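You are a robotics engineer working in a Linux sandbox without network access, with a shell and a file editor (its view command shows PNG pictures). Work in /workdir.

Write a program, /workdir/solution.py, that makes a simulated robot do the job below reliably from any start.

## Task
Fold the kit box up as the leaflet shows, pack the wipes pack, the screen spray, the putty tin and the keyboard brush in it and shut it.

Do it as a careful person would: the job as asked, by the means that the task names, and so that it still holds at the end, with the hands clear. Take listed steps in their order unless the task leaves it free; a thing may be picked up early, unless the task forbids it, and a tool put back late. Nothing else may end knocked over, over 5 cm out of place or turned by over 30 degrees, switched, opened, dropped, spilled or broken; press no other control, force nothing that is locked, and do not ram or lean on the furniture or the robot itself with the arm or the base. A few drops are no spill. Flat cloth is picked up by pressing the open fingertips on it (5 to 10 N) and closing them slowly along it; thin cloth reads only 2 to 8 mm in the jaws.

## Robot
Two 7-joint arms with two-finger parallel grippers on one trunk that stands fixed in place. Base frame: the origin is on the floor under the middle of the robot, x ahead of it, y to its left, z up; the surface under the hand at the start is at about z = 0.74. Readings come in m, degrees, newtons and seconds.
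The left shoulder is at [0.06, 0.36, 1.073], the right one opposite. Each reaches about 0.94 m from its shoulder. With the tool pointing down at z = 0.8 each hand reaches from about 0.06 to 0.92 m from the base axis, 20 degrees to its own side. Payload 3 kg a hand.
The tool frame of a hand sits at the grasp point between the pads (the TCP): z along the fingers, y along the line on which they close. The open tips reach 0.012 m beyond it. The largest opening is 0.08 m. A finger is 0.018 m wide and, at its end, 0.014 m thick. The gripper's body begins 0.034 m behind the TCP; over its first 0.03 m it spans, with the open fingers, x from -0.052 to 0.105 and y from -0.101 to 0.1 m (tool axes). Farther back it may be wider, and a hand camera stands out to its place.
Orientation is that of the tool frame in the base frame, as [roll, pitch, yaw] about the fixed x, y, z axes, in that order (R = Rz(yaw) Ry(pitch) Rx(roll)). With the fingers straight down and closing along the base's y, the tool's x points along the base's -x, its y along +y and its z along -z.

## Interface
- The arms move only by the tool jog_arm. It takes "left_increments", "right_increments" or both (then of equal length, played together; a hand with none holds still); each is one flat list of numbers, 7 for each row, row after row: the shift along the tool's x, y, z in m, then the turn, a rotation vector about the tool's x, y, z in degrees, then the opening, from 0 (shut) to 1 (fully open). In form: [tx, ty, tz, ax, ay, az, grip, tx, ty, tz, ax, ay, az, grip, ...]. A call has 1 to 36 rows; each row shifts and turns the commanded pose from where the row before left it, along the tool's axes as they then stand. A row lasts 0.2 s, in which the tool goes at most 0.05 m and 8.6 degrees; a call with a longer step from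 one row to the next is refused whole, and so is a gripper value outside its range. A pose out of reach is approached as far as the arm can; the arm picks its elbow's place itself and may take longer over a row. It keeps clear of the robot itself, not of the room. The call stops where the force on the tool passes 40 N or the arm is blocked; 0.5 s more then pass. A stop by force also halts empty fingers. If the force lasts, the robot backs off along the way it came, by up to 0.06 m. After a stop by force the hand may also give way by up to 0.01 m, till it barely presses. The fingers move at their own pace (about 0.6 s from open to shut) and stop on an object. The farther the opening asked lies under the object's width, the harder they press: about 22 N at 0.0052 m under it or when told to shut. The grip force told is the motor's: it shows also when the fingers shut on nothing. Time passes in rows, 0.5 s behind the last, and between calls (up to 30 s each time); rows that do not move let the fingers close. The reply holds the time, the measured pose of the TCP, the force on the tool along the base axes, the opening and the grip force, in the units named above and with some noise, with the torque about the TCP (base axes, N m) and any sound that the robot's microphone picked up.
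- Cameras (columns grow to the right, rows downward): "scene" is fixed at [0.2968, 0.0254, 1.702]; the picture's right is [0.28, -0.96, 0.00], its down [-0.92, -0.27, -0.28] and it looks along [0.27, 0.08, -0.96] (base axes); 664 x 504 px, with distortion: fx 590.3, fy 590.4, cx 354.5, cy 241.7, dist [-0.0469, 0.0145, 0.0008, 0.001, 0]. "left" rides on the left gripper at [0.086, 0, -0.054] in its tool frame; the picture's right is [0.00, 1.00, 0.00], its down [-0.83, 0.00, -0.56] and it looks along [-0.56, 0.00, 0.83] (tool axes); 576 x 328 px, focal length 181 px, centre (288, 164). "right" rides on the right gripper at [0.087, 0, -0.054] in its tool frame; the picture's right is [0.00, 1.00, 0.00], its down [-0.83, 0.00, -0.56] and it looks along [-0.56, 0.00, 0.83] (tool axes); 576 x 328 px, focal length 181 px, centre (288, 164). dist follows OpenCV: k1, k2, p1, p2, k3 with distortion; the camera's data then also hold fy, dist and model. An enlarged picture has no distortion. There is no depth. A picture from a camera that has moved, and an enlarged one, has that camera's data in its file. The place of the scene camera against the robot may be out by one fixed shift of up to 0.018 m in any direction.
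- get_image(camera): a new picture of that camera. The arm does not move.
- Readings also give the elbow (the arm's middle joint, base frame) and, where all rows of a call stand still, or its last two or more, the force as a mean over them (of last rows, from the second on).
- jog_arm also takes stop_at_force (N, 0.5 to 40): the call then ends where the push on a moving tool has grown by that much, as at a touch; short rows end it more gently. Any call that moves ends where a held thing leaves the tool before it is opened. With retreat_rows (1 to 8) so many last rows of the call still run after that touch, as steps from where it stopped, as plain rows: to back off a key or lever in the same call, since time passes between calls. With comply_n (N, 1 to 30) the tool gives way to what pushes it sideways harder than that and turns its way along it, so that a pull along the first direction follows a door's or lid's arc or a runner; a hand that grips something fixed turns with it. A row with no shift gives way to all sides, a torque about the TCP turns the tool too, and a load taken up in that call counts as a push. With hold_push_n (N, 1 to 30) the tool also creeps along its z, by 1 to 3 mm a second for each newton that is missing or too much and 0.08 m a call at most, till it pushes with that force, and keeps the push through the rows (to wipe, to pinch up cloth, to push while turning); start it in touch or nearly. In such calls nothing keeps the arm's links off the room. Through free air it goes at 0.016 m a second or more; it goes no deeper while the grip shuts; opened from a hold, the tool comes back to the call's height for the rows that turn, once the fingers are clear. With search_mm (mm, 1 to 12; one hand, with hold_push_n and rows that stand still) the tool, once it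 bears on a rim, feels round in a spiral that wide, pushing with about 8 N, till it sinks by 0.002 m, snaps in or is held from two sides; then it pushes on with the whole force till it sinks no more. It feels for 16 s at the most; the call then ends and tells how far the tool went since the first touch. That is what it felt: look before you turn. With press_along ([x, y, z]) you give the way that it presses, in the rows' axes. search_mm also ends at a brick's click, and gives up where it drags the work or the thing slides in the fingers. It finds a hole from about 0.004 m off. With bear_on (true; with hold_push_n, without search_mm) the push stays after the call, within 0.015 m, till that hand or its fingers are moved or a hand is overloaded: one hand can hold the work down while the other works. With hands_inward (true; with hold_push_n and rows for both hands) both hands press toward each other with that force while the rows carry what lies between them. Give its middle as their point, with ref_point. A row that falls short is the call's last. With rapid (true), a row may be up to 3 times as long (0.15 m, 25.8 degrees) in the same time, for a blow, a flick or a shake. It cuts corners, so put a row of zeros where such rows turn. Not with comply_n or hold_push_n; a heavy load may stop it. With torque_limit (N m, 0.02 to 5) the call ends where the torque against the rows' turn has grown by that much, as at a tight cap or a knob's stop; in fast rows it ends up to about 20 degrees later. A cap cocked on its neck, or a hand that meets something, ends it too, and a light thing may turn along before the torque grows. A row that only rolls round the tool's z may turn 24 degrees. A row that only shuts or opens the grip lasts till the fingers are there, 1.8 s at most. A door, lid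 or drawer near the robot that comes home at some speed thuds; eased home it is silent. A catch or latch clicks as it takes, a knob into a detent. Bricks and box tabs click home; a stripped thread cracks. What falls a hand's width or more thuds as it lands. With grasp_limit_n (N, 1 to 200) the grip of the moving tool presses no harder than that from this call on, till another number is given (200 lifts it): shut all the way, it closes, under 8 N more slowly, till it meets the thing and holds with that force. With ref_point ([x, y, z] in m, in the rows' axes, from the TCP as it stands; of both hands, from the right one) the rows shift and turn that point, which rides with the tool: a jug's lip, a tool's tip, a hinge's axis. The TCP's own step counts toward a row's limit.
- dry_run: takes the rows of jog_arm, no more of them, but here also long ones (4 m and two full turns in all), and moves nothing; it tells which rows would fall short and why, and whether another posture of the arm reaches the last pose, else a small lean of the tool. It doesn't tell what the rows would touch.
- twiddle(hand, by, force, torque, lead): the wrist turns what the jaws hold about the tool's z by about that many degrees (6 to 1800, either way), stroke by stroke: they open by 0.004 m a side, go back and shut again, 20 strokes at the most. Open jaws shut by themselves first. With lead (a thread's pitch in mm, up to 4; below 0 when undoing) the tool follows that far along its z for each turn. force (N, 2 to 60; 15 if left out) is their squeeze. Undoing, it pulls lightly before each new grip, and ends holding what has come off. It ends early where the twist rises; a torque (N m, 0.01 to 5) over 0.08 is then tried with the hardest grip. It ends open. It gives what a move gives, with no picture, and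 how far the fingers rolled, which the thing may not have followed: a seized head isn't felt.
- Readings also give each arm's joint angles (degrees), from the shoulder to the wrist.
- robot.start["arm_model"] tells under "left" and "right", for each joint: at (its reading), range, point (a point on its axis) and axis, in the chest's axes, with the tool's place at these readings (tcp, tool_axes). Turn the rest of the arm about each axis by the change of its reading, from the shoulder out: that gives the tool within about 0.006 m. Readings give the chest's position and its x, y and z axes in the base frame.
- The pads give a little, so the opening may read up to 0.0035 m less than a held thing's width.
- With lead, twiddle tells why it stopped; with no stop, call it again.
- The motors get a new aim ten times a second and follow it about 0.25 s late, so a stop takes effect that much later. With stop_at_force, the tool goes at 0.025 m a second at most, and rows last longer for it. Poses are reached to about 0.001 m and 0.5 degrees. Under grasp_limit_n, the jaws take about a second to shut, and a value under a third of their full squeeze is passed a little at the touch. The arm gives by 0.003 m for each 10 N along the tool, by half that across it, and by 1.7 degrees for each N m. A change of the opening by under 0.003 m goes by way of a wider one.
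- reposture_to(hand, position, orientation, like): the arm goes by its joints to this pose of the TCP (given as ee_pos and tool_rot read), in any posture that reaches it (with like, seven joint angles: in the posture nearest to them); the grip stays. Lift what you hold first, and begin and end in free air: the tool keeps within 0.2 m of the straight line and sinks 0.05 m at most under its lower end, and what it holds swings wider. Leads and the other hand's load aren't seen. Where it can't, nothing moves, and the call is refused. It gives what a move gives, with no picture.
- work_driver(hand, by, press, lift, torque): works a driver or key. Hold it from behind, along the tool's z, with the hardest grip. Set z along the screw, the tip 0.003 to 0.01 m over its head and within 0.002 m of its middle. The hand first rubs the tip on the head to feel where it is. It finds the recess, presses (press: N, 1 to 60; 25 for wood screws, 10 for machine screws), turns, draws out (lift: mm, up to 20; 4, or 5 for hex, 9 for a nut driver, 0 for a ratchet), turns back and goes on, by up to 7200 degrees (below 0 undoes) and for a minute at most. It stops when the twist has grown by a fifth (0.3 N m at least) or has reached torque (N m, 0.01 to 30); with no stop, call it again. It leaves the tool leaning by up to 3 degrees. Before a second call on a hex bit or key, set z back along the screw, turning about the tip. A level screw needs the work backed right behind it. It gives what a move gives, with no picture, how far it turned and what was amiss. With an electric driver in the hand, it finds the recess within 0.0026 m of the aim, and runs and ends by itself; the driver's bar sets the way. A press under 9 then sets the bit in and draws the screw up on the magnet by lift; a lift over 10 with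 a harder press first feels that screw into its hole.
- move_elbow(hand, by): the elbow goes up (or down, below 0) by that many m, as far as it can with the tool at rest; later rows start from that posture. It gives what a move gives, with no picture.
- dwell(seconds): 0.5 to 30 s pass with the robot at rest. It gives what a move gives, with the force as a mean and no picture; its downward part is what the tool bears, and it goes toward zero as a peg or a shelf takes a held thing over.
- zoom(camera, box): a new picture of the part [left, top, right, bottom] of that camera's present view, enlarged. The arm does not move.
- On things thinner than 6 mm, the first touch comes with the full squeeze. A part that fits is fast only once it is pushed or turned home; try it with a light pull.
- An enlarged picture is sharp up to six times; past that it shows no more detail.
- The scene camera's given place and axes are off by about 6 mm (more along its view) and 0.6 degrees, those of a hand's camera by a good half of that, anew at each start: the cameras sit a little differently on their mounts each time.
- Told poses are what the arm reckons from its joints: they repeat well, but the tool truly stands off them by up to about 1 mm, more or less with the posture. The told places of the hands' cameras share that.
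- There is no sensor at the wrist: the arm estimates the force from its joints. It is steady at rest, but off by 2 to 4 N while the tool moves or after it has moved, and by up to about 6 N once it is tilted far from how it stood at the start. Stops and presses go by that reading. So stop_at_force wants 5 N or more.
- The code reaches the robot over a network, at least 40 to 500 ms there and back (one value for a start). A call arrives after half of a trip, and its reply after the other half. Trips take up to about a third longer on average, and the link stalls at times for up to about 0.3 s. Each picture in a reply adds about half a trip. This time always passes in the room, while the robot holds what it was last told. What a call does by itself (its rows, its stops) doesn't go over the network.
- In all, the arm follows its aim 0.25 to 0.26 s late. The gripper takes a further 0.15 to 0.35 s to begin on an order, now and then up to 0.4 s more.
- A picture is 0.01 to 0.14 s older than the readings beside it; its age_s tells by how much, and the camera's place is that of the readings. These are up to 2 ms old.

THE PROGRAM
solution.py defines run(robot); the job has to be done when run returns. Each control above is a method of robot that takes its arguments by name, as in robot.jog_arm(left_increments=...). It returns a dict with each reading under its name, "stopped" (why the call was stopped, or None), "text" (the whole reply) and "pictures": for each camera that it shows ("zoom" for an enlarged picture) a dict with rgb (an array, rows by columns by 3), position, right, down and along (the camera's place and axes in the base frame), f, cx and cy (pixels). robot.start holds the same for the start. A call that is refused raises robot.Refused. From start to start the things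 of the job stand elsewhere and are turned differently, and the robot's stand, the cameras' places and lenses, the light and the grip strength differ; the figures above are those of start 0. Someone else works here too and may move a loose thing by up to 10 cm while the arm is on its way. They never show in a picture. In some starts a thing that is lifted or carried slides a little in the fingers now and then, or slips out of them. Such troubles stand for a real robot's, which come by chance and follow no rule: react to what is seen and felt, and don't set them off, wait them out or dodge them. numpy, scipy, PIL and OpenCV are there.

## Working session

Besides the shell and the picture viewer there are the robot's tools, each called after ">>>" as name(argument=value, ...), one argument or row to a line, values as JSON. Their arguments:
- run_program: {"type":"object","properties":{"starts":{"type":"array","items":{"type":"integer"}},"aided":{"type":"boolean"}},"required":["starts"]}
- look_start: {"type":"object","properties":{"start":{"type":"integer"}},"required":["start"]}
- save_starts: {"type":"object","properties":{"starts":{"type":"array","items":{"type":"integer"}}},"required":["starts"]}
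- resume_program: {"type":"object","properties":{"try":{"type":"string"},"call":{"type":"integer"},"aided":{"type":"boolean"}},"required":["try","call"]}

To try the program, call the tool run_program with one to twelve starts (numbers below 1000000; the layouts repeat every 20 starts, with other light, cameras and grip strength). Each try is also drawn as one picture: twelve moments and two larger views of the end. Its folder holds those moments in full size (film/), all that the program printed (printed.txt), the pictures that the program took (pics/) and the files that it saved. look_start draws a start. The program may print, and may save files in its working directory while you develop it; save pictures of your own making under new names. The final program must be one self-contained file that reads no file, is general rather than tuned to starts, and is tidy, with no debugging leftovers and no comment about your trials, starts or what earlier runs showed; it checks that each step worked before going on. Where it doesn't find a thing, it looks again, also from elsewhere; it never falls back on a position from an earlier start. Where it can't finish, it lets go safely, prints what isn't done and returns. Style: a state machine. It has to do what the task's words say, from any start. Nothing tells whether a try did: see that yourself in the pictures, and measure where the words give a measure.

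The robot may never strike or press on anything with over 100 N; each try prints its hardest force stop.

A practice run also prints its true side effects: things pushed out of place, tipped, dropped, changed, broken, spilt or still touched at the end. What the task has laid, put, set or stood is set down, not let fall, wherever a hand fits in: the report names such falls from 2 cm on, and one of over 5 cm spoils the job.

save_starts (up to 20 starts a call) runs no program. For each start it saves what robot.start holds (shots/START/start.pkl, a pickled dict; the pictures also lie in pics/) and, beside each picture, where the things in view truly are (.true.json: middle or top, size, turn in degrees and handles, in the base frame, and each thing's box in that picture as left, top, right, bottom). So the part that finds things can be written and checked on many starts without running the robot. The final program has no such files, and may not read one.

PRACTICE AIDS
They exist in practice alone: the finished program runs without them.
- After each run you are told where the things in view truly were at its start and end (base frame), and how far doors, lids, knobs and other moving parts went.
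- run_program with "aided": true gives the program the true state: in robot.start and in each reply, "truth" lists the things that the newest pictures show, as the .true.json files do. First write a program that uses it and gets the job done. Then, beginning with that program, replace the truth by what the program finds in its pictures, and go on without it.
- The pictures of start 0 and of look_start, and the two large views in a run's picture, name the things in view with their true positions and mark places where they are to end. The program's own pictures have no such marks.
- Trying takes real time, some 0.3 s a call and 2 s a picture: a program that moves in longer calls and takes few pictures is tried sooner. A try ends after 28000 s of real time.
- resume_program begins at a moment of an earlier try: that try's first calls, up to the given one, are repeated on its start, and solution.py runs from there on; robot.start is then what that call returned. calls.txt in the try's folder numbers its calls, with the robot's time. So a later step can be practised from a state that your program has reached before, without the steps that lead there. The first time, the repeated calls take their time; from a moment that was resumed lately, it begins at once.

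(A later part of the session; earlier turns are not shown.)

```bash
cd /workdir && cat src/e_job.py && cat dev/rec.py
```

```text
# --------------------------------------------------------------------------------------- job

ALONG = upright(180)
TOWARD_FRONT, TOWARD_LID = upright(-90), upright(90)
TOE = vec(-FINGER_WIDTH / 2, 0, 12)
WALLS = [f'{side} wall' for side in SIDES.values()]


def lean(direction, angle):
    """Tilts an upright tool so that its wrist goes in a level direction."""
    return rot(np.cross(Z, direction), angle)


def inner_toe(s):
    """The fingertips' edge that faces the box when an ALONG hand stands on its side s."""
    return vec(s * FINGER_WIDTH / 2, 0, 12)


def edge_of(crease, length, fold):
    """Where (outward, height) the outer corner of a panel's free edge is at this fold."""
    c, s = cs(fold)
    return crease + length * c + CARD / 2 * s, CARD / 2 + length * s - CARD / 2 * c


class Job:
    """The state machine: each state does one step, checks it and names the next state."""

    def __init__(self, robot):
        self.robot = robot
        self.arms = Arms(robot)
        self.cameras = {'scene': Camera(10, 0.6), 'left': Camera(2.5, 0.3), 'right': Camera(2.5, 0.3)}
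        self.box = None
        self.front_hand = self.lid_hand = None

    def run(self, state='survey'):
        failures = {}
        while state != 'done':
            try:
                state = getattr(self, state)()
            except Trouble as trouble:
                print(f"{state.replace('_', ' ')}: {trouble}")
                failures[state] = failures.get(state, 0) + 1
                self.let_go()
                if failures[state] > 3:
                    print(f"not done: {state.replace('_', ' ')} and the steps after it")
                    return

    # ------------------------------------------------------------------------------ helpers

    def at(self, point, R, opening=None, using=TIP):
        """The pose that puts a point of the tool on a point of the box frame."""
        box = self.box
        return Pose(box.world(point - R @ using), box.axes @ R @ np.diag([1.0, box.hand, 1.0]), opening)

    def by(self, hand, x, y, z, opening=None):
        return self.arms.shifted(hand, self.box.axes @ vec(x, y, z), opening)

    def raised(self, hand, height, opening=None):
        """The hand's pose with its tips straight above, at this height at least."""
        return self.arms.shifted(hand, max(0.0, TABLE + height + 12 - self.arms.aim[hand].p[2]) * Z, opening)

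    def expect(self, **folds):
        self.box = self.box.changed({name.replace('_', ' '): angle for name, angle in folds.items()})

    def view(self, camera):
        picture = self.arms.call('get_image', camera=camera)['pictures'][camera]
        return View(picture, self.cameras[camera], self.arms.parts())

    def look(self, scans=None, hands=HANDS):
        """Measures where the box is and the folds named in scans, each among its angles."""
        views, scans = [self.view(hand) for hand in hands], scans or {}
        spreads = {'x': 10, 'y': 10, 'yaw': 3}
        spreads.update({name: 4 for name, angle in self.box.folds.items() if angle and name in LOOSE})
        spreads.update(dict.fromkeys(scans, 6))

        def refine(box):
            box = box.changed({name: box.folds[name] for name in scans})
            if scans:
                place = fit_box(views, box, spreads, (12, 5)).box
                box = box.changed({name: place.value(name) for name in spreads if name not in scans})
                for name, angles in scans.items():
                    box = box.changed({name: scan_fold(views, box, name, angles)})
            return fit_box(views, box, spreads, (5, 2.5) if scans else (12, 5, 2.5))

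        fit = refine(self.box)
        if fit.share < 0.7:
            fit = max(fit, refine(climb(views, self.box)), key=lambda f: f.count)
        if fit.share < 0.45 or fit.count < 40:
            raise Trouble('the box is not where it was')
        moved = max(np.linalg.norm(fit.box.world(p) - self.box.world(p)) for p in (-90 * Y, 250 * Y))
        self.box = fit.box
        return moved

    def approach(self, paths, scans=None):
        """Brings the hands to the ends of paths(), again if the box is then seen elsewhere."""
        self.arms.move(paths())
        self.arms.spread()
        for _ in range(3):
            if self.look(scans) < 12:
                return
            self.arms.move({hand: path[-1:] for hand, path in paths().items()})
        raise Trouble('the box keeps moving')

    def hold(self, hand, point, R, force, opening=None, using=TIP):
        """Sets the fingertips on a point of the card and keeps it pressed down."""
        self.arms.move({hand: [self.at(point + 14 * Z, R, opening, using), self.at(point + 2 * Z, R, None, using)]},
                       step=25, rest=1)
        if not self.arms.press(hand, force):
            raise Trouble('the holding hand found no card under it')

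    def feel_table(self, hand, pose):
        """The height at which the toe of pose(height) just clears the table."""
        self.arms.move({hand: [pose(14), pose(2.5)]}, step=25, rest=1)
        if not self.arms.press(hand, 4, travel=3):
            return 0.0
        return float(np.clip(self.arms.pose(hand).p[2] - pose(0).p[2] + 0.3, -3, 3))

    def let_go(self):
        """Lifts both hands clear of everything."""
        arms = self.arms
        for _ in range(2):
            try:
                arms.move({hand: [self.raised(hand, 190)] for hand in HANDS}, step=15)
                return
            except Trouble as trouble:
                print(f'letting go: {trouble}')

    def watching(self, front=TOWARD_FRONT, lid=TOWARD_LID, x=0):
        """Poses from which both hand cameras see the whole box."""
        return {self.front_hand: [self.at((x, -70, 180), front, FULL_OPENING)],
                self.lid_hand: [self.at((x, 210, 180), lid, FULL_OPENING)]}

    def side_hands(self):
        """The hand for each side wall, chosen so that the arms do not cross."""
        hands = (self.lid_hand, self.front_hand)
        return dict(zip((1, -1), hands if self.box.yaw * self.box.hand > 3 else hands[::-1]))

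    def stagger(self, hand):
        return 1 if hand == self.lid_hand else -1

    # ------------------------------------------------------------------------------- states

    def survey(self):
        """Finds the blank and, from two views with each hand, the errors of the cameras' mounts."""
        arms = self.arms
        scene = self.view('scene')
        fit = fit_box([scene], search_box(scene, None), {'x': 20, 'y': 20, 'yaw': 4})
        if fit.count < 60:
            arms.move({hand: [Pose(vec(420, side * 450, TABLE + 260), ALONG)] for hand, side in zip(HANDS, (1, -1))})
            raise Trouble('the blank is not in view')
        self.box = fit.box
        self.lid_hand, self.front_hand = HANDS[::self.box.hand]
        goals = {hand: path[0] for hand, path in self.watching().items()}
        gaps = {hand: np.linalg.norm(goals[hand].p - arms.aim[other].p) for hand, other in zip(HANDS, HANDS[::-1])}
        for hand in sorted(HANDS, key=gaps.get, reverse=True):
            arms.swing(hand, goals[hand])
        views = [self.view(hand) for hand in HANDS]
        arms.move(self.watching(ALONG, ALONG, -30))
        views += [self.view(hand) for hand in HANDS]
        spreads = {'x': 30, 'y': 30, 'yaw': 5}
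        box = fit_box(views, climb(views, self.box), spreads, (20, 12)).box
        fit = fit_box(views, box, spreads, (12, 6, 3, 2.5), [self.cameras[hand] for hand in HANDS])
        if fit.share < 0.65:
            raise Trouble('the views of the blank do not agree')
        self.box = fit.box
        return 'start_side_walls'

    def start_side_walls(self):
        """Breaks each side crease: one hand pins the wall, the other lifts the blank by the opposite edge."""
        scans = dict.fromkeys(WALLS, range(0, 60, 3))
        for s in (1, -1):
            wall, other = f'{SIDES[s]} wall', f'{SIDES[-s]} wall'
            pinning, lifting = self.side_hands()[s], self.side_hands()[-s]
            pin_y, lift_y = 24 * self.stagger(pinning), 28 * self.stagger(lifting)
            pin_R = lean(s * X, 20) @ ALONG

            def paths():
                pin = self.at((s * 103, pin_y, 70), pin_R, FULL_OPENING, inner_toe(-s))
                lift = self.at((-s * 136, lift_y, 70), ALONG, 60, inner_toe(-s))
                return {hand: [self.abreast(hand, pose), pose] for hand, pose in ((pinning, pin), (lifting, lift))}

            self.approach(paths, scans)
            if self.box.folds[wall] > 10:
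                continue
            edge, height = edge_of(SIDE_X, SIDE_LEN, self.box.folds[other])
            slope, length = math.degrees(math.atan2(height, edge + SIDE_X)), math.hypot(height, edge + SIDE_X)
            upright_toe = height < 6

            def toe(angle, squeeze, z=0.0):
                c, sine = cs(angle + slope)
                radius = length - squeeze
                R = lean(-s * X, min(angle, 30) / 3 if upright_toe else 10) @ ALONG
                return self.at((s * (SIDE_X - radius * c), lift_y, z - height + radius * sine), R, None, inner_toe(-s))

            floor = self.feel_table(lifting, lambda z: toe(0, -6, z)) if upright_toe else 4.5
            self.arms.move({lifting: [toe(0, -5, floor)]}, step=2 if upright_toe else 25)
            self.hold(pinning, vec(s * 103, pin_y, CARD), pin_R, 18, using=inner_toe(-s))
            self.arms.move({lifting: [toe(0, 6, floor)]}, step=2.5, rest=1)
            top = 50 if upright_toe else 46
            self.arms.move({lifting: [toe(a, 7 if a < 20 else 8, floor) for a in (3, 6, 10, 15, 20, 28, 36, 42, top)]},
                           step=20, rest=4)
            self.arms.move({lifting: [toe(a, 8, floor) for a in (40, 33, 26, 20)] + [toe(18, -14, floor)]}, step=15)
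            self.arms.move({pinning: [self.by(pinning, 0, 0, 6), self.by(pinning, s * 2, 0, 18)]}, step=2)
            self.arms.move({pinning: [self.raised(pinning, 70)]})
            self.box = self.box.changed({wall: 19.0})
        self.look(scans)
        if min(self.box.folds[wall] for wall in WALLS) <= 10:
            raise Trouble('a side wall still lies flat')
        return 'fold_side_walls'

    def abreast(self, hand, pose):
        """A way point that already has the x of pose but still the hand's present y and height."""
        now, goal = self.box.local(self.arms.aim[hand].p), self.box.local(pose.p)
        return pose._replace(p=self.box.world((goal[0], now[1], max(now[2], goal[2]))))

    def fold_side_walls(self):
        """Squeezes both side walls well past upright, so that they spring back to nearly upright."""
        hands = self.side_hands()

        def toe(s, x, z, tilt=10):
            return self.at((s * x, 12 * self.stagger(hands[s]), z), lean(s * X, tilt) @ ALONG, 70, inner_toe(s))

        def pushing(s, fold, squeeze):
            x, z = edge_of(SIDE_X, SIDE_LEN, fold)
            if fold > 80:
                c, sine = cs(fold)
                return toe(s, SIDE_X + (1.5 + 30.5 * c) / sine - squeeze, 32, 10 + max(0, fold - 90) / 3)
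            drop = min(13, edge_of(SIDE_X, SIDE_LEN, start[s])[1] - 4.5)
            low = float(np.clip(z - drop, 4.5, 32))
            return toe(s, x - (z - low) * math.tan(math.radians(10)) - squeeze, low)

        def both(steps):
            return {hands[s]: [pushing(s, max(fold, start[s]), squeeze) for fold, squeeze in steps] for s in SIDES}

        self.approach(lambda: {hands[s]: [self.abreast(hands[s], toe(s, 138, 70)), toe(s, 138, 70)] for s in SIDES})
        start = {s: min(self.box.folds[f'{side} wall'], 70) for s, side in SIDES.items()}
        self.arms.move(both([(0, -8)]), step=25)
        self.arms.move(both([(fold, 4) for fold in (0, 22, 30, 40, 50, 60, 70, 80)]
                            + [(95, 3), (110, 3), (125, 3), (135, 2)]), step=5)
        self.arms.call('dwell', seconds=10)
        self.arms.move(both([(120, -3), (100, -3), (80, -4), (70, -12)]), step=10)
        self.arms.move({hands[s]: [toe(s, 120, 130)] for s in SIDES})
        self.expect(far_wall=80, near_wall=80)
        self.look(dict.fromkeys(WALLS, range(0, 100, 4)))
        if min(self.box.folds[wall] for wall in WALLS) < 68:
            raise Trouble('a side wall does not stand')
        return 'fold_front_ears'

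    def sweep_ear(self, hand, s, end, R, top):
        """Sweeps an ear at the front (end -1) or back (end 1) of side wall s inward, up to top."""
        root = SIDE_X + 30 * cs(self.box.folds[f'{SIDES[s]} wall'])[0]

        def behind(fold, gap=0.0, z=25.0):
            c, sine = cs(fold)
            off = 17 * abs(c) + FINGER_WIDTH / 2 * abs(sine) + CARD / 2 + gap
            return self.at((s * (root - 36 * sine + off * c), end * (EAR_Y + 36 * c + off * sine), z), R, 0)

        first = self.box.folds[f"{SIDES[s]} {'back' if end > 0 else 'front'} ear"] - 10
        rest = 0.55 * top - 5
        self.arms.move({hand: [behind(first, 12, 85), behind(first, 12)]})
        self.arms.move({hand: [behind(a) for a in np.linspace(first + 10, top, 9)]}, step=15, rest=3)
        self.arms.move({hand: [behind(a) for a in np.linspace(top, rest - 20, 5)[1:]] + [behind(rest - 25, 10, 85)]},
                       step=22)
        return rest

    def hold_base(self, goal):
        """The lid hand takes hold of the base while the front hand goes to goal()."""
        front, lid = self.front_hand, self.lid_hand

        def paths():
            poses = {front: goal(), lid: self.at((42, 100, 85), ALONG, FULL_OPENING)}
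            apart = {}
            for hand, y in ((front, -150), (lid, 140)):
                x = self.box.local(self.arms.aim[hand].p)[0]
                apart[hand] = [self.at((x, y, 130), ALONG), poses[hand]]
            return apart

        self.approach(paths)
        self.hold(lid, vec(42, 100, CARD), ALONG, 20)

    def fold_front_ears(self):
        R = lean(-Y, 15) @ TOWARD_FRONT
        self.hold_base(lambda: self.at((60, -150, 110), R, 0))
        for s, side in SIDES.items():
            self.box = self.box.changed({f'{side} front ear': self.sweep_ear(self.front_hand, s, -1, R, 115)})
        self.arms.move({self.front_hand: [self.at((0, -150, 110), TOWARD_FRONT)]})
        ears = [f'{side} front ear' for side in SIDES.values()]
        self.look(dict.fromkeys(ears, range(0, 95, 5)))
        if min(self.box.folds[ear] for ear in ears) < 40:
            raise Trouble('a front ear still sticks out')
        return 'start_front_wall'

    def start_front_wall(self):
        """Lifts the front flaps by their edge until their crease is broken."""
        hand = self.front_hand

        def toe(angle, squeeze, z=0.0):
            c, s = cs(angle)
            radius = ROLL_LEN - squeeze
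            return self.at((0, FRONT_Y - radius * c, z + radius * s), lean(-Y, min(angle, 30) / 3) @ TOWARD_FRONT, 0, TOE)

        floor = self.feel_table(hand, lambda z: toe(0, -8, z))
        self.arms.move({hand: [toe(0, -6, floor), toe(0, 5.5, floor)]}, step=2.5, rest=1)
        self.arms.move({hand: [toe(a, 5.5, floor) for a in (4, 8, 14, 20, 30, 40, 50)]}, step=12, rest=2)
        self.arms.move({hand: [toe(a, 5.5, floor) for a in (40, 30, 25)] + [toe(22, -12, floor)]}, step=12)
        self.arms.move({hand: [self.at((0, -190, 110), TOWARD_FRONT)]})
        self.expect(front=18)
        self.look({'front': range(0, 45, 3)})
        if self.box.folds['front'] < 7:
            raise Trouble('the front wall still lies flat')
        return 'roll_front_wall'

    def roll_front_wall(self):
        """Raises the front wall, rolls its inner half over the ears and pinches the two together."""
        hand, arms, opening = self.front_hand, self.arms, 30

        def toe(y, z):
            return self.at((-40, y, z), ALONG, opening, vec(0, opening / 2 + FINGER_THICKNESS, 12))

        def on_inner(front, total, distance):
            (c, s), (C, S) = cs(front), cs(total)
            return FRONT_Y - FRONT_LEN * c - distance * C - 1.5 * S, 1.5 + FRONT_LEN * s + distance * S - 1.5 * C

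        def at_edge(front, total):
            y, z = on_inner(front, total, 55)
            return toe(y - 1.8, z - 13.3)

        def on_face(front, total):
            y, z = on_inner(front, total, 41)
            return toe(y + 2 * cs(total)[1], z + 1.5 * cs(total)[0])

        def astride(y, z, width):
            return self.at((-40, y + width / 2, z), ALONG, width)

        arms.move({hand: [toe(-205, 70)]})
        arms.spread(hand)
        arms.move({hand: [toe(-198, 18)]}, step=25)
        arms.move({hand: [at_edge(*a) for a in ((14, 21), (20, 35), (24, 50), (26, 65), (26, 80), (26, 95), (26, 108))]},
                  step=10)
        arms.move({hand: [on_face(*a) for a in ((45, 118), (60, 130), (72, 146), (80, 162))]}, step=10)
        arms.move({hand: [on_face(86, 172), on_face(92, 180)]}, step=5)
        return 'done'


LOOSE = WALLS + ['front'] + [f'{side} front ear' for side in SIDES.values()]


def run(robot):
    Job(robot).run()


# ======================================================================= practice-only recorder
import pickle, os
np.set_printoptions(precision=1, suppress=True, linewidth=200)
TN = {'kit box front wall': 'front', 'kit box wall top': 'rim', 'kit box inner wall': 'inner', 'kit box back wall': 'back', 'kit box lid': 'lid', 'kit box lid flap': 'flap'}
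def short(n): return ''.join(w[0] for w in n.split()) if ' ' in n else n[:2]
def seg_gap(a, b):
    t = np.linspace(0, 1, 12)[:, None]; A = a[0] + t * (a[1] - a[0]); B = b[0] + t * (b[1] - b[0])
    return np.linalg.norm(A[:, None] - B[None], axis=2).min() - a[2] - b[2]
PN = 'upper fore strut j6 wrist flange bar cam block fA fB'.split()
def gap_of(parts):
    n = len(parts) // 2
    return min((seg_gap(parts[i], parts[n + j]), PN[i], PN[j]) for i in range(n) for j in range(n))
class Rec:
    def __init__(s, robot):
        s.r = robot; s.start = robot.start; s.Refused = robot.Refused; s.truth = []; s.n = 0; s.job = None; s.calls = []; s.gap = (999,); s.verbose = False; s.fmax = 0
    def __getattr__(s, name):
        def f(**kw):
            r = getattr(s.r, name)(**kw); s.n += 1
            if r.get('truth'): s.truth = r['truth']
            s.calls.append((name, kw, {k: v for k, v in r.items() if k != 'pictures'}))
            if 'left_ee_pos' in r and s.job:
                s.job.arms.reading = r; s.gap = min(s.gap, gap_of(s.job.arms.parts()))
                s.fmax = max(s.fmax, *[np.linalg.norm(r[h + '_ft_force']) for h in HANDS])
            ex = [l[:170] for l in r['text'].split('\n') if any(k in l for k in ('heard', 'out of reach', 'stopped in', 'left the'))]
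            if ex: print('   !', s.n, ex)
            if s.verbose and name == 'jog_arm': s.job.log('     .')
            return r
        return f
class DevJob(Job):
    def __init__(s, robot):
        rec = Rec(robot); super().__init__(rec); rec.job = s; s.looks = []; s.snaps = {}
    def true_state(s):
        out = {}
        for t in s.robot.truth:
            n = t['name']
            if n == 'kit box': out['pose'] = (np.array(t['centre']) * 1000, t['yaw'], t['tilt'])
            elif 'now' in t:
                if n in TN: out[TN[n]] = t['now']
                else:
                    w = n.split()[2:]; far = (w[0] == 'right') == (s.box.hand > 0)
                    out[('far ' if far else 'near ') + ' '.join(w[1:]).replace('side', 'wall').replace('lid wing', 'wing')] = t['now']
        return out
    def log(s, tag):
        a = s.arms; out = f"{tag} #{s.robot.n} t={a.reading['t']:.0f}"
        if s.box is None: return print(out)
        for h, k in ((s.front_hand, 'F'), (s.lid_hand, 'D')):
            out += f" {k}{np.round(s.box.local(a.pose(h).p))}{np.round(np.array(a.reading[h + '_ft_force']) @ s.box.axes)}w{a.opening(h):.0f}"
        out = out.replace('. ', ' ').replace('.]', ']').replace('  ', ' ').replace('  ', ' ').replace('[ ', '[')
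        T = s.true_state(); p = T.pop('pose', None)
        print(out, ' '.join(f'{short(n)}={v:.0f}' for n, v in sorted(T.items()) if abs(v) > 0.6), f'box{s.box.local(p[0])} tilt{p[2]}' if p else '')
    def view(s, camera):
        v = super().view(camera); s.seen = getattr(s, 'seen', []) + [(camera, {k: w for k, w in vars(v).items() if k in ('told', 'focal', 'centre', 'dist')}, np.uint8(np.clip(v.raw, 0, 255)), v.free > 0.5, s.true_state() if s.box else None)]
        return v
    def look(s, *a, **k):
        before = s.box; s.seen = []
        try: return super().look(*a, **k)
        finally:
            T = {}
            for x in s.seen: T.update(x[4])
            p = T.pop('pose', None)
            s.looks.append(dict(n=s.robot.n, before=vars(before), after=vars(s.box), args=(a, k), seen=s.seen, cams={n: vars(c).copy() for n, c in s.cameras.items()}))
            print(f"  look #{s.robot.n} sh{LAST[0].share:.2f}/{LAST[0].count}", f"err{-s.box.local(p[0])[:2]} {wrap(s.box.yaw - p[1], 180):.1f}" if p else '',
                  ' '.join(f"{short(n)}={v:.0f}" + (f"/{T[n]:.0f}" if n in T else '') for n, v in s.box.folds.items() if abs(v) > 0.6 or abs(T.get(n, 0)) > 2))
    def run(s, state='survey', stop=None, tries=1):
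        fails = 0
        while state not in ('done', stop):
            s.snaps[state] = dict(n=s.robot.n, box=s.box, cameras=s.cameras, aim=dict(s.arms.aim), extra={k: v for k, v in vars(s).items() if k in KEEP})
            s.robot.gap = (999,); s.robot.fmax = 0; now = state
            try: state = getattr(s, state)()
            except Trouble as t:
                print('TROUBLE', state, t); s.log('   at'); fails += 1
                if fails >= tries: break
                s.let_go()
            finally:
                g = s.robot.gap; sw = [round(s.arms.chains[h].elbow_circle(s.arms.chains[h].forward(s.arms.angles(h))[1])[0]) for h in HANDS]
                print(f"== {now} #{s.robot.n} t={s.arms.reading['t']:.0f} gap {g[0]:.0f}{g[1:]} fmax {s.robot.fmax:.0f} sw{sw}")
        s.snaps[state] = s.snaps.get(state) or dict(n=s.robot.n, box=s.box, cameras=s.cameras, aim=dict(s.arms.aim), extra={k: v for k, v in vars(s).items() if k in KEEP})
    def save(s):
        snaps = {k: dict(n=v['n'], box=v['box'] and vars(v['box']), cameras={n: vars(c) for n, c in v['cameras'].items()}, aim={h: tuple(p) for h, p in v['aim'].items()}, extra=v['extra']) for k, v in s.snaps.items()}
        pickle.dump(dict(snaps=snaps, calls=s.robot.calls, looks=s.looks, start={k: v for k, v in s.robot.start.items() if k != 'pictures'}), open('rec.pkl', 'wb'))
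    def restore(s, folder, state):
        v = pickle.load(open(f'/workdir/runs/{folder}/rec.pkl', 'rb'))['snaps'][state]; b = v['box']
        s.box = Box(b['x'], b['y'], b['yaw'], b['hand'], b['folds']); s.robot.n = v['n']
        for n, c in v['cameras'].items(): vars(s.cameras[n]).update(c)
        s.arms.aim = {h: Pose(*p) for h, p in v['aim'].items()}; vars(s).update(v['extra'])
KEEP = ('front_hand', 'lid_hand', 'table', 'spots', 'packed', 'holding')
LAST = [None]; _fit = fit_box
def fit_box(*a, **k):
    LAST[0] = _fit(*a, **k); return LAST[0]
def practice(robot, resume=None, state='survey', stop=None, tries=1, verbose=False, cls=None):
    if resume and 'arm_model' not in robot.start:
        robot.start['arm_model'] = pickle.load(open(f'/workdir/runs/{resume}/rec.pkl', 'rb'))['start']['arm_model']
    job = (cls or DevJob)(robot); job.robot.verbose = verbose
    if resume: job.restore(resume, state)
    try: job.run(state, stop, tries)
    finally: job.save()
    return job
```

```bash
cd /workdir && cat dev/lib0.py && echo ------- && cat dev/e19.py && echo ------- && cat dev/e33.py && echo ------ && cat dev/e34.py
```

```text
import json, math
import numpy as np
from scipy.spatial.transform import Rotation as Rot
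np.set_printoptions(precision=1, suppress=True, linewidth=200)
HANDS = ('left', 'right')

def unit(v):
    v = np.asarray(v, float); return v / np.linalg.norm(v)
def rot(axis, deg):
    return Rot.from_rotvec(unit(axis) * math.radians(deg)).as_matrix()
def frame(z, x=None, y=None):
    z = unit(z)
    if x is not None:
        x = unit(np.asarray(x, float) - z * np.dot(x, z)); y = np.cross(z, x)
    else:
        y = unit(np.asarray(y, float) - z * np.dot(y, z)); x = np.cross(y, z)
    return np.column_stack([x, y, z])

class Bot:
    def __init__(s, robot):
        s.r = robot; s.last = robot.start; s.truth = {}
        s.take(robot.start)
        s.cmd = {h: s.pose(h) for h in HANDS}
        s.grip = {h: min(1.0, s.last[h + '_width'] / 0.08) for h in HANDS}
        for h in HANDS:
            if s.grip[h] < 0.06: s.grip[h] = 0.0
    def take(s, r):
        if 'left_ee_pos' in r: s.last = r
        s.now = {}
        for t in r.get('truth') or []:
            s.truth[t['name']] = t; s.now[t['name']] = t
        return r
    def pose(s, h):
        return np.array(s.last[h + '_ee_pos'], float), Rot.from_euler('xyz', s.last[h + '_tool_rot'], degrees=True).as_matrix()
    def force(s, h): return np.array(s.last[h + '_ft_force'])
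    def sync(s, h): s.cmd[h] = s.pose(h)
    def go(s, left=None, right=None, step=0.04, turn=8.0, settle=0, **kw):
        """left/right: list of (p, R[, grip]) way points, played together."""
        way = {h: w for h, w in (('left', left), ('right', right)) if w is not None}
        way = {h: ([w] if isinstance(w, tuple) else list(w)) for h, w in way.items()}
        n = max(len(w) for w in way.values())
        poses = {h: [] for h in way}
        cur = {h: (*s.cmd[h], s.grip[h]) for h in way}
        for i in range(n):
            nxt = {}; k = 1
            for h, w in way.items():
                t = w[min(i, len(w) - 1)]
                p = cur[h][0] if t[0] is None else np.asarray(t[0], float)
                R = cur[h][1] if t[1] is None else t[1]
                g = t[2] if len(t) > 2 else cur[h][2]
                rv = Rot.from_matrix(cur[h][1].T @ R).as_rotvec()
                nxt[h] = (p, R, g, rv)
                k = max(k, math.ceil(np.linalg.norm(p - cur[h][0]) / step - 1e-6), math.ceil(math.degrees(np.linalg.norm(rv)) / turn - 1e-6))
            for h in way:
                p, R, g, rv = nxt[h]
                for j in range(1, k + 1):
                    poses[h].append((cur[h][0] + (p - cur[h][0]) * j / k, cur[h][1] @ Rot.from_rotvec(rv * j / k).as_matrix(), g))
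                cur[h] = (p, R, g)
        for h in way: poses[h] += [poses[h][-1]] * settle
        N = len(next(iter(poses.values())))
        for a in range(0, N, 36):
            args = {}
            for h in way:
                p0, R0 = s.cmd[h]; rows = []
                for p, R, g in poses[h][a:a + 36]:
                    rows += [*(R0.T @ (p - p0)), *np.degrees(Rot.from_matrix(R0.T @ R).as_rotvec()), g]
                    p0, R0 = p, R
                args[h + '_increments'] = [float(v) for v in rows]
                s.cmd[h] = (p0, R0); s.grip[h] = g
            r = s.take(s.r.jog_arm(**args, **kw))
            extra = [l for l in r['text'].split('\n') if not l.startswith(('t:', 'left_', 'right_', 'chest', 'left joints', 'right joints'))]
            extra = [l[:160] for l in extra if 'changed by as much as was asked' not in l and not l.startswith('stops so far')]
            if extra: print('   !', extra)
            if 'out of reach' in r['text']:
                joints(s); s.log('SHORT'); raise SystemExit
            if r['stopped'] or 'hold_push_n' in kw or 'comply_n' in kw:
                for h in way: s.sync(h)
            if r['stopped']: break
        return r
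    def zoom_at(s, P, half, cam='scene'):
        c = s.scene
        d = np.asarray(P) - c['position']; z = d @ c['along']
        u = c['cx'] + c['f'] * (d @ c['right']) / z; v = c['cy'] + c['f'] * (d @ c['down']) / z
        w = half * c['f'] / z; hh = w * 504 / 664
        u = min(max(u, w), 664 - w); v = min(max(v, hh), 504 - hh)
        return s.take(s.r.zoom(camera=cam, box=[int(u - w), int(v - hh), int(u + w), int(v + hh)]))
    def box(s):
        t = s.truth['kit box']; c = np.array(t['centre'])
        yaw = t['yaw']
        for n in ('kit box lid', 'kit box back wall'):
            pass
        s.Rb = rot([0, 0, 1], yaw); s.ob = np.array([c[0], c[1], 0.74])
    def P(s, x, y, z): return s.ob + s.Rb @ np.array([x, y, z]) / 1000
    def B(s, p): return s.Rb.T @ (np.asarray(p) - s.ob) * 1000
    def F(s, z, x=None, y=None): return s.Rb @ frame(z, x, y)
    def log(s, tag=''):
        out = f"{tag} t={s.last['t']:.0f}"
        for h in HANDS:
            out += f" | {h[0].upper()} {s.B(s.pose(h)[0])} F{s.Rb.T @ s.force(h)} w{s.last[h + '_width'] * 1000:.0f}"
        short = lambda n: ''.join(w[0] for w in n.split()[2:]) if n not in ('kit box lid flap',) else 'flap'
        out += ' | ' + ' '.join(f"{short(n)}={t['now']:.0f}" for n, t in sorted(s.now.items()) if 'now' in t and abs(t['now']) > 0.4)
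        if 'kit box' in s.now:
            t = s.now['kit box']; out += f" box{s.B(t['centre'])} yaw{t['yaw']:.0f} tilt{t['tilt']}"
        print(out)
def cs(a): return math.cos(math.radians(a)), math.sin(math.radians(a))
DOWN = frame([0, 0, -1], x=[-1, 0, 0])
def Rx(a): return rot([1, 0, 0], a)
def Ry(a): return rot([0, 1, 0], a)
def Rz(a): return rot([0, 0, 1], a)
def at(b, pt, R, tp=(0, 0, 12), w=None):
    p = b.P(*(np.asarray(pt, float) - R @ np.asarray(tp, float)))
    return (p, b.Rb @ R) if w is None else (p, b.Rb @ R, w / 80)
def press(b, h, F, d=(0, 0, -1), n=4):
    """plain position push along d until the force has grown by F"""
    d = np.asarray(d, float); f0 = -b.force(h) @ d
    for i in range(n + 4):
        f = -b.force(h) @ d - f0
        if abs(f - F) < max(1.5, 0.12 * F): break
        s = min(0.006, (F - f) * 0.0003 + (0.002 if f < 2 else 0))
        b.go(**{h: (b.cmd[h][0] + d * s, None)}, step=0.002, settle=2)
    return f
def shift(b, h, v): return (b.cmd[h][0] + b.Rb @ np.asarray(v, float) / 1000, None)
def joints(b): print('   J', b.last['left_joint angles'], b.last['right_joint angles'])
def resumed(robot, start=1):
    import pickle
    b = Bot(robot); b.scene = pickle.load(open(f'/workdir/shots/{start}/start.pkl', 'rb'))['pictures']['scene']; b.box(); return b

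TOE = (-8.6, 0, 12)
def LEN(sg): return frame([0, 0, -1], x=[sg, 0, 0])
def TRV(sg): return frame([0, 0, -1], x=[0, sg, 0])

from scipy.optimize import least_squares
import pickle
MODEL = pickle.load(open('/workdir/shots/0/start.pkl', 'rb'))['arm_model']
def chain_fk(h, q):
    m = MODEL[h]; R = np.eye(3); p = np.array([0, 0, 1.073]); pts = []
    for ax, pt, a0, a in zip(m['axis'], np.array(m['point']), m['at'], q):
        pts.append(R @ pt + p); r = rot(ax, a - a0); p = p + R @ (pt - r @ pt); R = R @ r
    S, E, W = pts[0], pts[3], pts[4]
    u = unit(W - S); up = unit(np.array([0, 0, 1]) - u * u[2])
    sw = math.degrees(math.atan2((E - S) @ np.cross(up, u), (E - S) @ up)) * (1 if h == 'left' else -1)
    return R @ np.array(m['tcp']) + p, R @ np.array(m['tool_axes']).T, sw
def posture(b, h, pose, sw=42):
    p, R = pose[:2]; lo, hi = np.array(MODEL[h]['range']).T
    yaw = math.degrees(math.atan2(-R[1, 0], -R[0, 0])) * (1 if h == 'left' else -1)
    if yaw > 80: yaw -= 360
    def res(q):
        pp, RR, s = chain_fk(h, q)
        return np.r_[(pp - p) * 1000, np.degrees(Rot.from_matrix(R.T @ RR).as_rotvec()) * 2, s - sw]
    q = least_squares(res, [20 - sw * 0.8, 45, sw * 1.1, 120, -sw, 40, np.clip(55 + yaw, -200, 110)], bounds=(lo + 3, hi - 3), max_nfev=60).x
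    r = b.take(b.r.reposture_to(hand=h, position=[float(v) for v in p], orientation=[float(v) for v in Rot.from_matrix(R).as_euler('xyz', degrees=True)], like=[float(v) for v in q]))
    b.sync(h); print('   posture', h, q, r[h + '_joint angles'], r['t'], r['stopped'])
def swivels(b): print('   swivel', [round(chain_fk(h, b.last[h + '_joint angles'])[2]) for h in HANDS], b.last['left_joint angles'], b.last['right_joint angles'])

def edge(hx, L, th, lam, pre, zmin=5.5):
    """toe (outward, height) for a panel at angle th"""
    c, s = cs(th)
    if th < 90 - lam:
        ex, ez = hx + L * c + 1.5 * s, 1.5 + L * s - 1.5 * c
        z = max(zmin, ez - 8); x = ex - (ez - z) * math.tan(math.radians(lam))
        return x - pre, z
    r = L - 8
    return hx + r * c + (1.5 - pre) * s, 1.5 + r * s - (1.5 - pre) * c

def pt(C, B, s, off=1.5):
    return (84 + 49 * cs(C)[0] + s * cs(C + B)[0] + off * cs(C + B)[1], 1.5 + 49 * cs(C)[1] + s * cs(C + B)[1] - off * cs(C + B)[0])
def clog(b, tag):
    if 'kit box lid' in b.now:
        t = b.now['kit box lid']; c = b.B(t['centre']); B = t['now']
        print('  C=%.0f' % (math.degrees(math.atan2(c[2] - 1.5, c[1] - 84) - math.atan2(79 * cs(B)[1], 49 + 79 * cs(B)[0]))), end=' ')
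    b.log(tag)
-------

def about(pose, b, pivot, Rb, frac=1.0, axis=None, a=0):
    """pose (world) turned about an axis through pivot (box frame)"""
    p, R = pose; c = b.P(*pivot); ax = b.Rb @ np.asarray(axis, float)
    return (c + rot(ax, a) @ (p - c), rot(ax, a * frac) @ R)
def run(robot):
    b = resumed(robot)
    b.zoom_at(b.P(0, 150, 0), 0.17); b.box()
    TL = Rx(-15) @ TRV(1)
    b.go(right=[at(b, (0, -81, 80), TRV(-1), w=80), at(b, (0, -81, 55), TRV(-1))], left=[at(b, (-120, 200, 150), TRV(1), w=0), at(b, (-120, 140, 100), TL)], settle=1)
    press(b, 'right', 20); b.box(); b.log('held')
    for sg in (-1, 1):
        def ear(ph, extra=0, z=25):
            c, s = cs(ph); off = 17 * abs(c) + 8.6 * abs(s) + 1.5 + extra
            return at(b, (sg * (78.8 - 36 * s + off * c), 80.7 + 36 * c + off * s, z), TL)
        b.go(left=[ear(-10, 12, 90), ear(-10, 12)])
        b.go(left=[ear(p) for p in (0, 20, 40, 60, 80, 100, 120, 135, 145)], step=0.015, settle=1); b.log('e145')
        b.take(robot.dwell(seconds=2))
        b.go(left=[ear(p) for p in (120, 100, 80, 60)] + [ear(55, 10, 90)], step=0.02); b.log('rel')
    b.go(right=[at(b, (0, -81, 90), TRV(-1)), at(b, (0, -81, 90), DOWN, w=30), at(b, (0, -81, 26), DOWN), (None, None, 0)], settle=3); b.log('pinch')
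    home = b.cmd['right']
    for sg in (-1, 1):
        b.go(left=[at(b, (sg * 60, 220, 70), TRV(1), w=60), at(b, (sg * 95, 220, 50), LEN(sg)), at(b, (sg * 95, 220, 5), LEN(sg))], settle=1)
        press(b, 'left', 28); b.log('pin')
        f = lambda a: about(home, b, (sg * 74.5, 0, 1.5), None, 0.75, (0, sg, 0), a)
        b.go(right=[f(a) for a in (10, 20, 30, 40, 50)], step=0.02, settle=1); b.log('roll'); joints(b)
        b.go(right=[f(a) for a in (40, 30, 22)], step=0.02, settle=1); b.log('back')
        b.go(left=[shift(b, 'left', (0, 0, 10)), shift(b, 'left', (sg * 5, 0, 60))], step=0.01)
        b.go(right=[f(a) for a in (10, 0)], step=0.02, settle=1); b.log('down')
    b.go(left=[at(b, (0, 312, 70), TRV(1), w=70), at(b, (0, 312, 5), TRV(1))], settle=1)
    press(b, 'left', 28); b.log('pin')
    def f(a):
        p, R = home; c = b.P(0, 291, 1.5); B = b.P(0, 108, 1.5); ax = b.Rb @ np.array([-1., 0, 0])
        B2 = c + rot(ax, a) @ (B - c); t = max(a * 0.6, a - 14)
        return (B2 + rot(ax, t) @ (p - B), rot(ax, t) @ R)
    b.go(right=[f(a) for a in (10, 20, 30, 40, 48)], step=0.03, settle=1); b.log('pitch'); joints(b)
    b.go(right=[f(a) for a in (40, 30, 20)], step=0.03, settle=1); b.log('back')
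    b.go(left=[shift(b, 'left', (0, 0, 10)), shift(b, 'left', (0, 5, 60))], step=0.01)
    b.go(right=[f(a) for a in (10, 0)], step=0.02, settle=1); b.log('down')
    b.go(right=[(None, None, 0.4)] * 3 + [shift(b, 'right', (0, 0, 70))], settle=1); b.log('free')
-------

def run(robot):
    b = resumed(robot)
    b.zoom_at(b.P(0, 200, 0), 0.15); b.box()
    b.go(left=shift(b, 'left', (0, 0, 120)), right=shift(b, 'right', (0, 0, 120)))
    posture(b, 'left', at(b, (0, 330, 200), TRV(1)), 50); posture(b, 'right', at(b, (0, 0, 200), TRV(-1)), 45)
    b.go(right=[at(b, (0, 150, 100), TRV(-1), w=60), at(b, (0, 150, 5), TRV(-1))], left=[at(b, (0, 320, 100), TRV(1), w=80)], settle=1)
    press(b, 'right', 32); b.box()
    for sg, top in ((1, 170), (-1, 100)):
        R = Ry(sg * 5) @ Rx(-22) @ TRV(1)
        def f(th, pre):
            x, z = edge(74.5, 38.2, th, 5, pre, 4)
            return at(b, (sg * x, 255, z), R, (0, sg * 40, 12), 80)
        b.go(left=[at(b, (sg * 125, 255, 60), R, (0, sg * 40, 12), 80), f(14, -10)], settle=1)
        b.go(left=[f(t, p) for t, p in ((14, 4), (18, 6), (22, 6), (30, 6), (45, 6), (60, 6), (75, 5), (90, 3), (100, 2), (110, 4), (130, 3), (150, 3), (170, 4)) if t <= top], step=0.008, settle=4)
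        b.go(left=[f(t, p) for t, p in ((150, 0), (120, -2), (100, -4), (85, -6), (60, -6), (40, -6)) if top - 100 < t < top] + [at(b, (sg * 110, 255, 60), R, (0, sg * 40, 12), 80)], step=0.015, settle=1); b.log('rel'); b.box()
    R = Rx(-15) @ TRV(1)
    def f(th, pre):
        y, z = edge(291, 40, th, 15, pre)
        return at(b, (0, y, z), R, TOE, 40)
    b.go(left=[at(b, (0, 340, 60), R, TOE, 40), f(18, -5)], settle=1)
    b.go(left=[f(18, 2), f(25, 3), f(35, 3), f(45, 3), f(60, 3), f(75, 3), f(90, 3), f(110, 3), f(130, 3), f(150, 2), f(170, 4)], step=0.008, settle=15)
    b.go(left=[f(150, 0), f(120, -2), f(100, -4), f(80, -6), at(b, (0, 310, 70), R, TOE, 40)], step=0.015, settle=1)
    b.go(right=[shift(b, 'right', (0, 0, 10)), shift(b, 'right', (0, 0, 90))], step=0.02, settle=1); b.log('free')
    b.zoom_at(b.P(0, 110, 20), 0.08); b.box()
    RH = Rx(33) @ TRV(-1); TL = Rx(-15) @ TRV(1)
    b.go(right=[at(b, (0, -60, 100), TRV(-1), w=80), at(b, (0, -86, 70), RH), at(b, (0, -86, 55), RH)], left=[at(b, (0, 290, 100), TL, w=0)], settle=1)
    press(b, 'right', 22); b.box()
    for sg in (-1, 1):
        def ear(ph, extra=0, z=25):
            c, s = cs(ph); off = 17 * abs(c) + 8.6 * abs(s) + 1.5 + extra
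            return at(b, (sg * (78.8 - 36 * s + off * c), 80.7 + 36 * c + off * s, z), TL)
        b.go(left=[ear(70, 10, 90), ear(70, 10)])
        b.go(left=[ear(p) for p in (80, 100, 120, 135, 150, 162, 170)], step=0.015, settle=2)
        b.go(left=[ear(p) for p in (150, 120, 100, 80)] + [ear(75, 10, 90)], step=0.02)
    b.go(right=[shift(b, 'right', (0, 0, 10)), shift(b, 'right', (0, -10, 60)), at(b, (0, -330, 200), TRV(-1))], left=[shift(b, 'left', (0, 0, 10))] * 2 + [at(b, (0, 0, 110), DOWN, w=30)])
    b.box()
    b.go(left=[at(b, (0, -81, 80), DOWN), at(b, (0, -81, 26), DOWN), (None, None, 0)], settle=3); b.log('pinch')
    p0, R0 = b.cmd['left']; c = b.P(0, 84, 1.5); ax = b.Rb @ np.array([-1., 0, 0])
    f = lambda a, e=0: (c + rot(ax, a) @ (p0 - c), rot(ax, a - e) @ R0)
    b.go(left=[f(t, -2) for t in range(10, 91, 10)], step=0.04, settle=15)
    b.go(left=[f(t) for t in range(80, -1, -10)], step=0.04, settle=1)
    b.go(left=[(None, None, 0.4)] * 3 + [shift(b, 'left', (0, 0, 80))], settle=1); b.log('free')
    b.zoom_at(b.P(0, 110, 40), 0.07); b.box()
    b.go(left=[at(b, (0, -40, 230), DOWN), at(b, (0, 320, 230), TRV(1), w=80)])
    b.go(right=[at(b, (0, -100, 100), RH, w=80), at(b, (0, -86, 70), RH), at(b, (0, -86, 55), RH)], settle=1)
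    press(b, 'right', 28); b.zoom_at(b.P(0, 110, 80), 0.1); clog(b, 'stand'); b.box()
    def V(C, B, s, xb, lam, beta=21.7):
        c, sn = cs(C + B); u = np.array([0, c, sn]); y, z = pt(C, B, s, 1.5 - 80 * cs(beta)[1])
        return at(b, (xb, y, z), rot(u, beta) @ Rx(-lam) @ TRV(1), (-8.6, -40, 12), 80)
    b.go(left=[V(30, 0, 190, -118, 42), V(30, 0, 147, -118, 42)], settle=1); clog(b, 'under')
    b.go(left=[V(44, 1, 147, -118, 42), V(58, 2, 145, -118, 45), V(72, 4, 140, -118, 50), V(85, 6, 135, -118, 56), V(87, 6, 100, -118, 56)], step=0.03, settle=1); clog(b, '93'); swivels(b)
    b.go(left=[V(88, 6, 100, -95, 56)], step=0.01, settle=1); clog(b, 'x95')
    b.go(left=[V(88, 8, 100, -75, 56)], step=0.01, settle=1); clog(b, 'x75')
    for B in (25, 40, 50, 60):
        b.go(left=[V(90, B, 100, -75, 62 - B)], step=0.01, settle=1); clog(b, f'B{B}')
    b.zoom_at(b.P(0, 20, 60), 0.12); robot.get_image(camera='right')
------

def run(robot):
    b = resumed(robot)
    b.zoom_at(b.P(0, 40, 80), 0.1); b.box()
    def V(C, B, s, xb, lam, beta=21.7):
        c, sn = cs(C + B); u = np.array([0, c, sn]); y, z = pt(C, B, s, 1.5 - 80 * cs(beta)[1])
        return at(b, (xb, y, z), rot(u, beta) @ Rx(-lam) @ TRV(1), (-8.6, -40, 12), 80)
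    b.go(left=[V(90, 15, 100, -118, 60), V(90, 30, 100, -118, 60)], step=0.02, settle=1); clog(b, 'B30')
    b.go(left=[V(90, 30, 100, -95, 60)], step=0.01, settle=1); clog(b, 'x95')
    b.go(left=[V(90, 30, 100, -70, 60)], step=0.01, settle=1); clog(b, 'x75')
    if b.now['kit box left lid wing']['now'] < 85: return
    for B in (45, 55, 65):
        b.go(left=[V(90, B, 100, -70, 90 - B)], step=0.01, settle=1, stop_at_force=12); clog(b, f'B{B}')
    def f(y, z, lam): return at(b, (0, y, z), Rx(-lam) @ TRV(1), TOE, 80)
    on = lambda C, B, s, lam: f(*pt(C, B, s), lam)
    b.go(left=[V(90, 65, 100, -85, 25, 12), V(90, 65, 100, -85, 25, 0)], step=0.01, settle=1); clog(b, 'level')
    b.go(left=[V(90, B, 100, -85, 15, 0) for B in (70, 75, 80, 85)], step=0.005, settle=1); clog(b, '85')
    b.go(left=[V(90, 90, 100, -85, 15, 0)], step=0.005, settle=1); clog(b, '90')
    b.go(left=[shift(b, 'left', (0, 0, 10))], step=0.004, settle=1); clog(b, 'up10')
    b.go(left=[shift(b, 'left', (0, 30, 100))], step=0.02, settle=1); clog(b, 'up')
    b.go(right=[shift(b, 'right', (0, -3, 8)), shift(b, 'right', (0, -60, 80))], step=0.02)
    b.take(robot.dwell(seconds=30)); b.zoom_at(b.P(0, 0, 40), 0.12); clog(b, '30s')
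```

```bash
cd /workdir && cat tmp/q.sh && cat runs/058_start0/printed.txt && cat runs/058_start12/printed.txt && ls runs/058_start0 runs/058_start0/film && for f in e13 e14 e16; do echo "--- $f"; cat dev/$f.py; done
```

```text
#!/bin/bash
n=$(ls /workdir/runs | tail -1 | cut -c1-3)
for d in /workdir/runs/${n}_*; do echo $d; cut -c1-${2:-230} $d/printed.txt | tail -${1:-60}; done; date
== survey #8 t=12 gap 67('bar', 'bar') fmax 2 sw[32, 30]
  look #12 sh0.89/275 err[-1.7 -0.3] 0.5 nw=6/0
  look #28 sh0.80/252 err[-2. -2.] 0.1 fw=9/8 nw=16/10
  look #30 sh0.79/248 err[-2.  -2.1] 0.1 fw=9/8 nw=16/10
TROUBLE start_side_walls a side wall still lies flat
 at #30 t=42 F[-98 -21 84][-0 1 -0]w80 D[144 31 81][1 1 -0]w60 fw=8 nw=10 box[2.  2.1 1. ] tilt0
== start_side_walls #30 t=42 gap 67('j6', 'bar') fmax 18 sw[51, 45]
== survey #8 t=13 gap 68('bar', 'bar') fmax 2 sw[32, 26]
   ! 10 ['left hand out of reach, approached as far as the arm can: row 1']
  look #12 sh0.89/260 err[-0.4  1.1] 0.4 
   ! 13 ["left hand out of reach, approached as far as the arm can: row 1 (row 1: the arm would meet the robot's body; short by 0.015 m and 0.0 degrees)"]
TROUBLE start_side_walls a move ended early: out of reach
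 at #13 t=21 F[-146 -27 78][-0 -0 0]w60 D[97 24 84][2 1 -0]w80  box[ 0.4 -1.1  1. ] tilt0
== start_side_walls #13 t=21 gap 112('block', 'cam') fmax 3 sw[8, 50]
runs/058_start0:
calls.txt
film
film.png
pics
printed.txt
rec.pkl
solution.py

runs/058_start0/film:
00_0s.png
01_0s.png
02_5s.png
03_5s.png
04_12s.png
05_17s.png
06_23s.png
07_29s.png
08_36s.png
09_36s.png
10_41s.png
11_43s.png
--- e13
def run(robot):
    b = resumed(robot)
    b.zoom_at(b.P(0, -80, 20), 0.10); b.box()
    TR = Rx(15) @ Rz(90) @ DOWN; XL = 42
    b.go(left=[at(b, (-130, 30, 130), DOWN, w=80), at(b, (XL, 100, 100), DOWN), at(b, (XL, 100, 6), DOWN)], right=[at(b, (130, -50, 130), Rz(180) @ DOWN, w=0), at(b, (120, -170, 100), TR)], settle=1)
    press(b, 'left', 20); b.box()
    for sg, name in ((1, 'right'), (-1, 'left')):
        def ear(ph, extra=0, z=25):
            c, s = cs(ph); off = 17 * abs(c) + 8.6 * abs(s) + 1.5 + extra
            return at(b, (sg * (78.8 + 30 * cs(77)[0] - 36 * s + off * c), -80.7 - 36 * c - off * s, z), TR)
        b.go(right=[ear(-10, 12, 90), ear(-10, 12)], settle=0)
        b.go(right=[ear(p) for p in (0, 20, 40, 60, 80, 100, 115)], step=0.015, settle=1); b.log('e115')
        b.go(right=[ear(p) for p in (100, 80, 60, 40)] + [ear(35, 10, 90)], step=0.02); b.log('rel')
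    T0 = Rz(90) @ DOWN; TOE = (-8.6, 0, 12)
    def toe(y, z, beta=0): return at(b, (0, y, z), Rx(beta) @ T0, TOE, 0)
    b.go(right=[toe(-195, 100), toe(-193, 4)], settle=2)
    press(b, 'right', 4); z0 = b.B(b.pose('right')[0])[2] - 12 + 0.2
    b.go(right=toe(-191, z0), step=0.002, settle=2)
    def arc(a, r=102 - 6): return toe(-84 - r * cs(a)[0], z0 + r * cs(a)[1], min(a, 30) / 3)
    b.go(right=arc(0), step=0.002, settle=1)
    b.go(right=[arc(a) for a in (4, 8, 14, 20, 30, 40, 50)], step=0.012, settle=1); b.log('a50')
    b.go(right=[arc(a) for a in (40, 30, 25)] + [arc(22, 112)], step=0.012, settle=1); b.log('rel')
    W = 30; XR = -40
    def B(y, z, w=W): return at(b, (XR, y, z), DOWN, (0, w / 2 + 14.3, 12), w)
    def chain(a, T, d):
        return np.array([-84 - 49.2 * cs(a)[0] - d * cs(T)[0] - 1.5 * cs(T)[1], 1.5 + 49.2 * cs(a)[1] + d * cs(T)[1] - 1.5 * cs(T)[0]])
    def face(a, T, beta=-18, drop=14):
        e = chain(a, T, 55) + drop * np.array([cs(beta)[1], -cs(beta)[0]])
        return B(e[0] + 2.5, e[1])
    b.go(right=[B(-205, 45), B(-198, 18)], settle=1)
    b.go(right=[face(*p) for p in ((14, 21), (20, 35), (24, 50), (26, 65), (26, 80), (26, 95), (26, 108))], step=0.01, settle=1); b.log('T108')
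    def on(a, T): e = chain(a, T, 41); return B(e[0] + 2 * cs(T)[1], e[1] + 1.5 * cs(T)[0])
    b.go(right=[on(45, 118), on(60, 130), on(72, 146), on(80, 162)], step=0.01, settle=1); b.log('80,162')
    b.go(right=[on(86, 172), on(92, 180)], step=0.005, settle=1); b.log('92,180')
    def straddle(yA, z, w): return at(b, (XR, yA + w / 2, z), DOWN, w=w)
    b.go(right=[straddle(-87, 46, 30)], step=0.003, settle=1); b.log('z46')
    b.go(right=[straddle(-83, 38, 30)], step=0.003, settle=1); b.log('z38')
    b.go(right=[straddle(-83, 25, 28), straddle(-83, 14, 24)], step=0.005, settle=1); b.log('z14')
    b.go(right=[straddle(-84, 14, w) for w in (18, 12)] + [(None, None, 0)], step=0.005, settle=3); b.log('shut')
    b.go(right=[(None, None, 0.3)], settle=3); b.log('opened'); b.go(right=shift(b, 'right', (0, 0, 100)), settle=1); b.log('off')
    robot.get_image(camera='right')
--- e14
def run(robot):
    b = resumed(robot)
    def st(yA, z, w, R=DOWN): return at(b, (-40, yA + w / 2, z), R, w=w)
    b.go(right=[st(-87, 6, 29), st(-87, 11, 29)], step=0.003, settle=2); b.log('up')
    b.go(right=[st(-86, 11, 22), st(-86, 11, 20)[:2] + (0,)], step=0.003, settle=3); b.log('shut'); print(b.last['right_grasp_force'])
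    b.take(robot.dwell(seconds=6)); b.log('6s')
    for i in range(3):
        w = b.last['right_width'] * 1000
        b.go(right=[(None, None, (w + 3.5) / 80)] * 2 + [(None, None, 0)], settle=2); b.log('again')
    robot.get_image(camera='left')
    b.take(robot.zoom(camera='left', box=[208, 150, 368, 241]))
--- e16

def run(robot):
    b = resumed(robot)
    b.zoom_at(b.P(0, -60, 20), 0.1); b.box()
    T0 = Rz(90) @ DOWN
    b.go(right=[at(b, (0, -81, 100), DOWN, w=0), at(b, (0, -81, 56), DOWN)], settle=1); b.log('above')
    for F in (8, 8, 8):
        press(b, 'right', F); b.log('pressed')
    print(b.last['text'])
    b.go(right=shift(b, 'right', (0, 0, 40)), settle=1); b.log('off')
    b.go(right=[at(b, (0, -200, 150), DOWN)], left=[at(b, (0, 60, 150), Rz(90) @ DOWN), at(b, (0, 0, 60), Rz(90) @ DOWN)], settle=1)
    robot.get_image(camera='left')
    b.take(robot.zoom(camera='left', box=[168, 0, 408, 137]))
```

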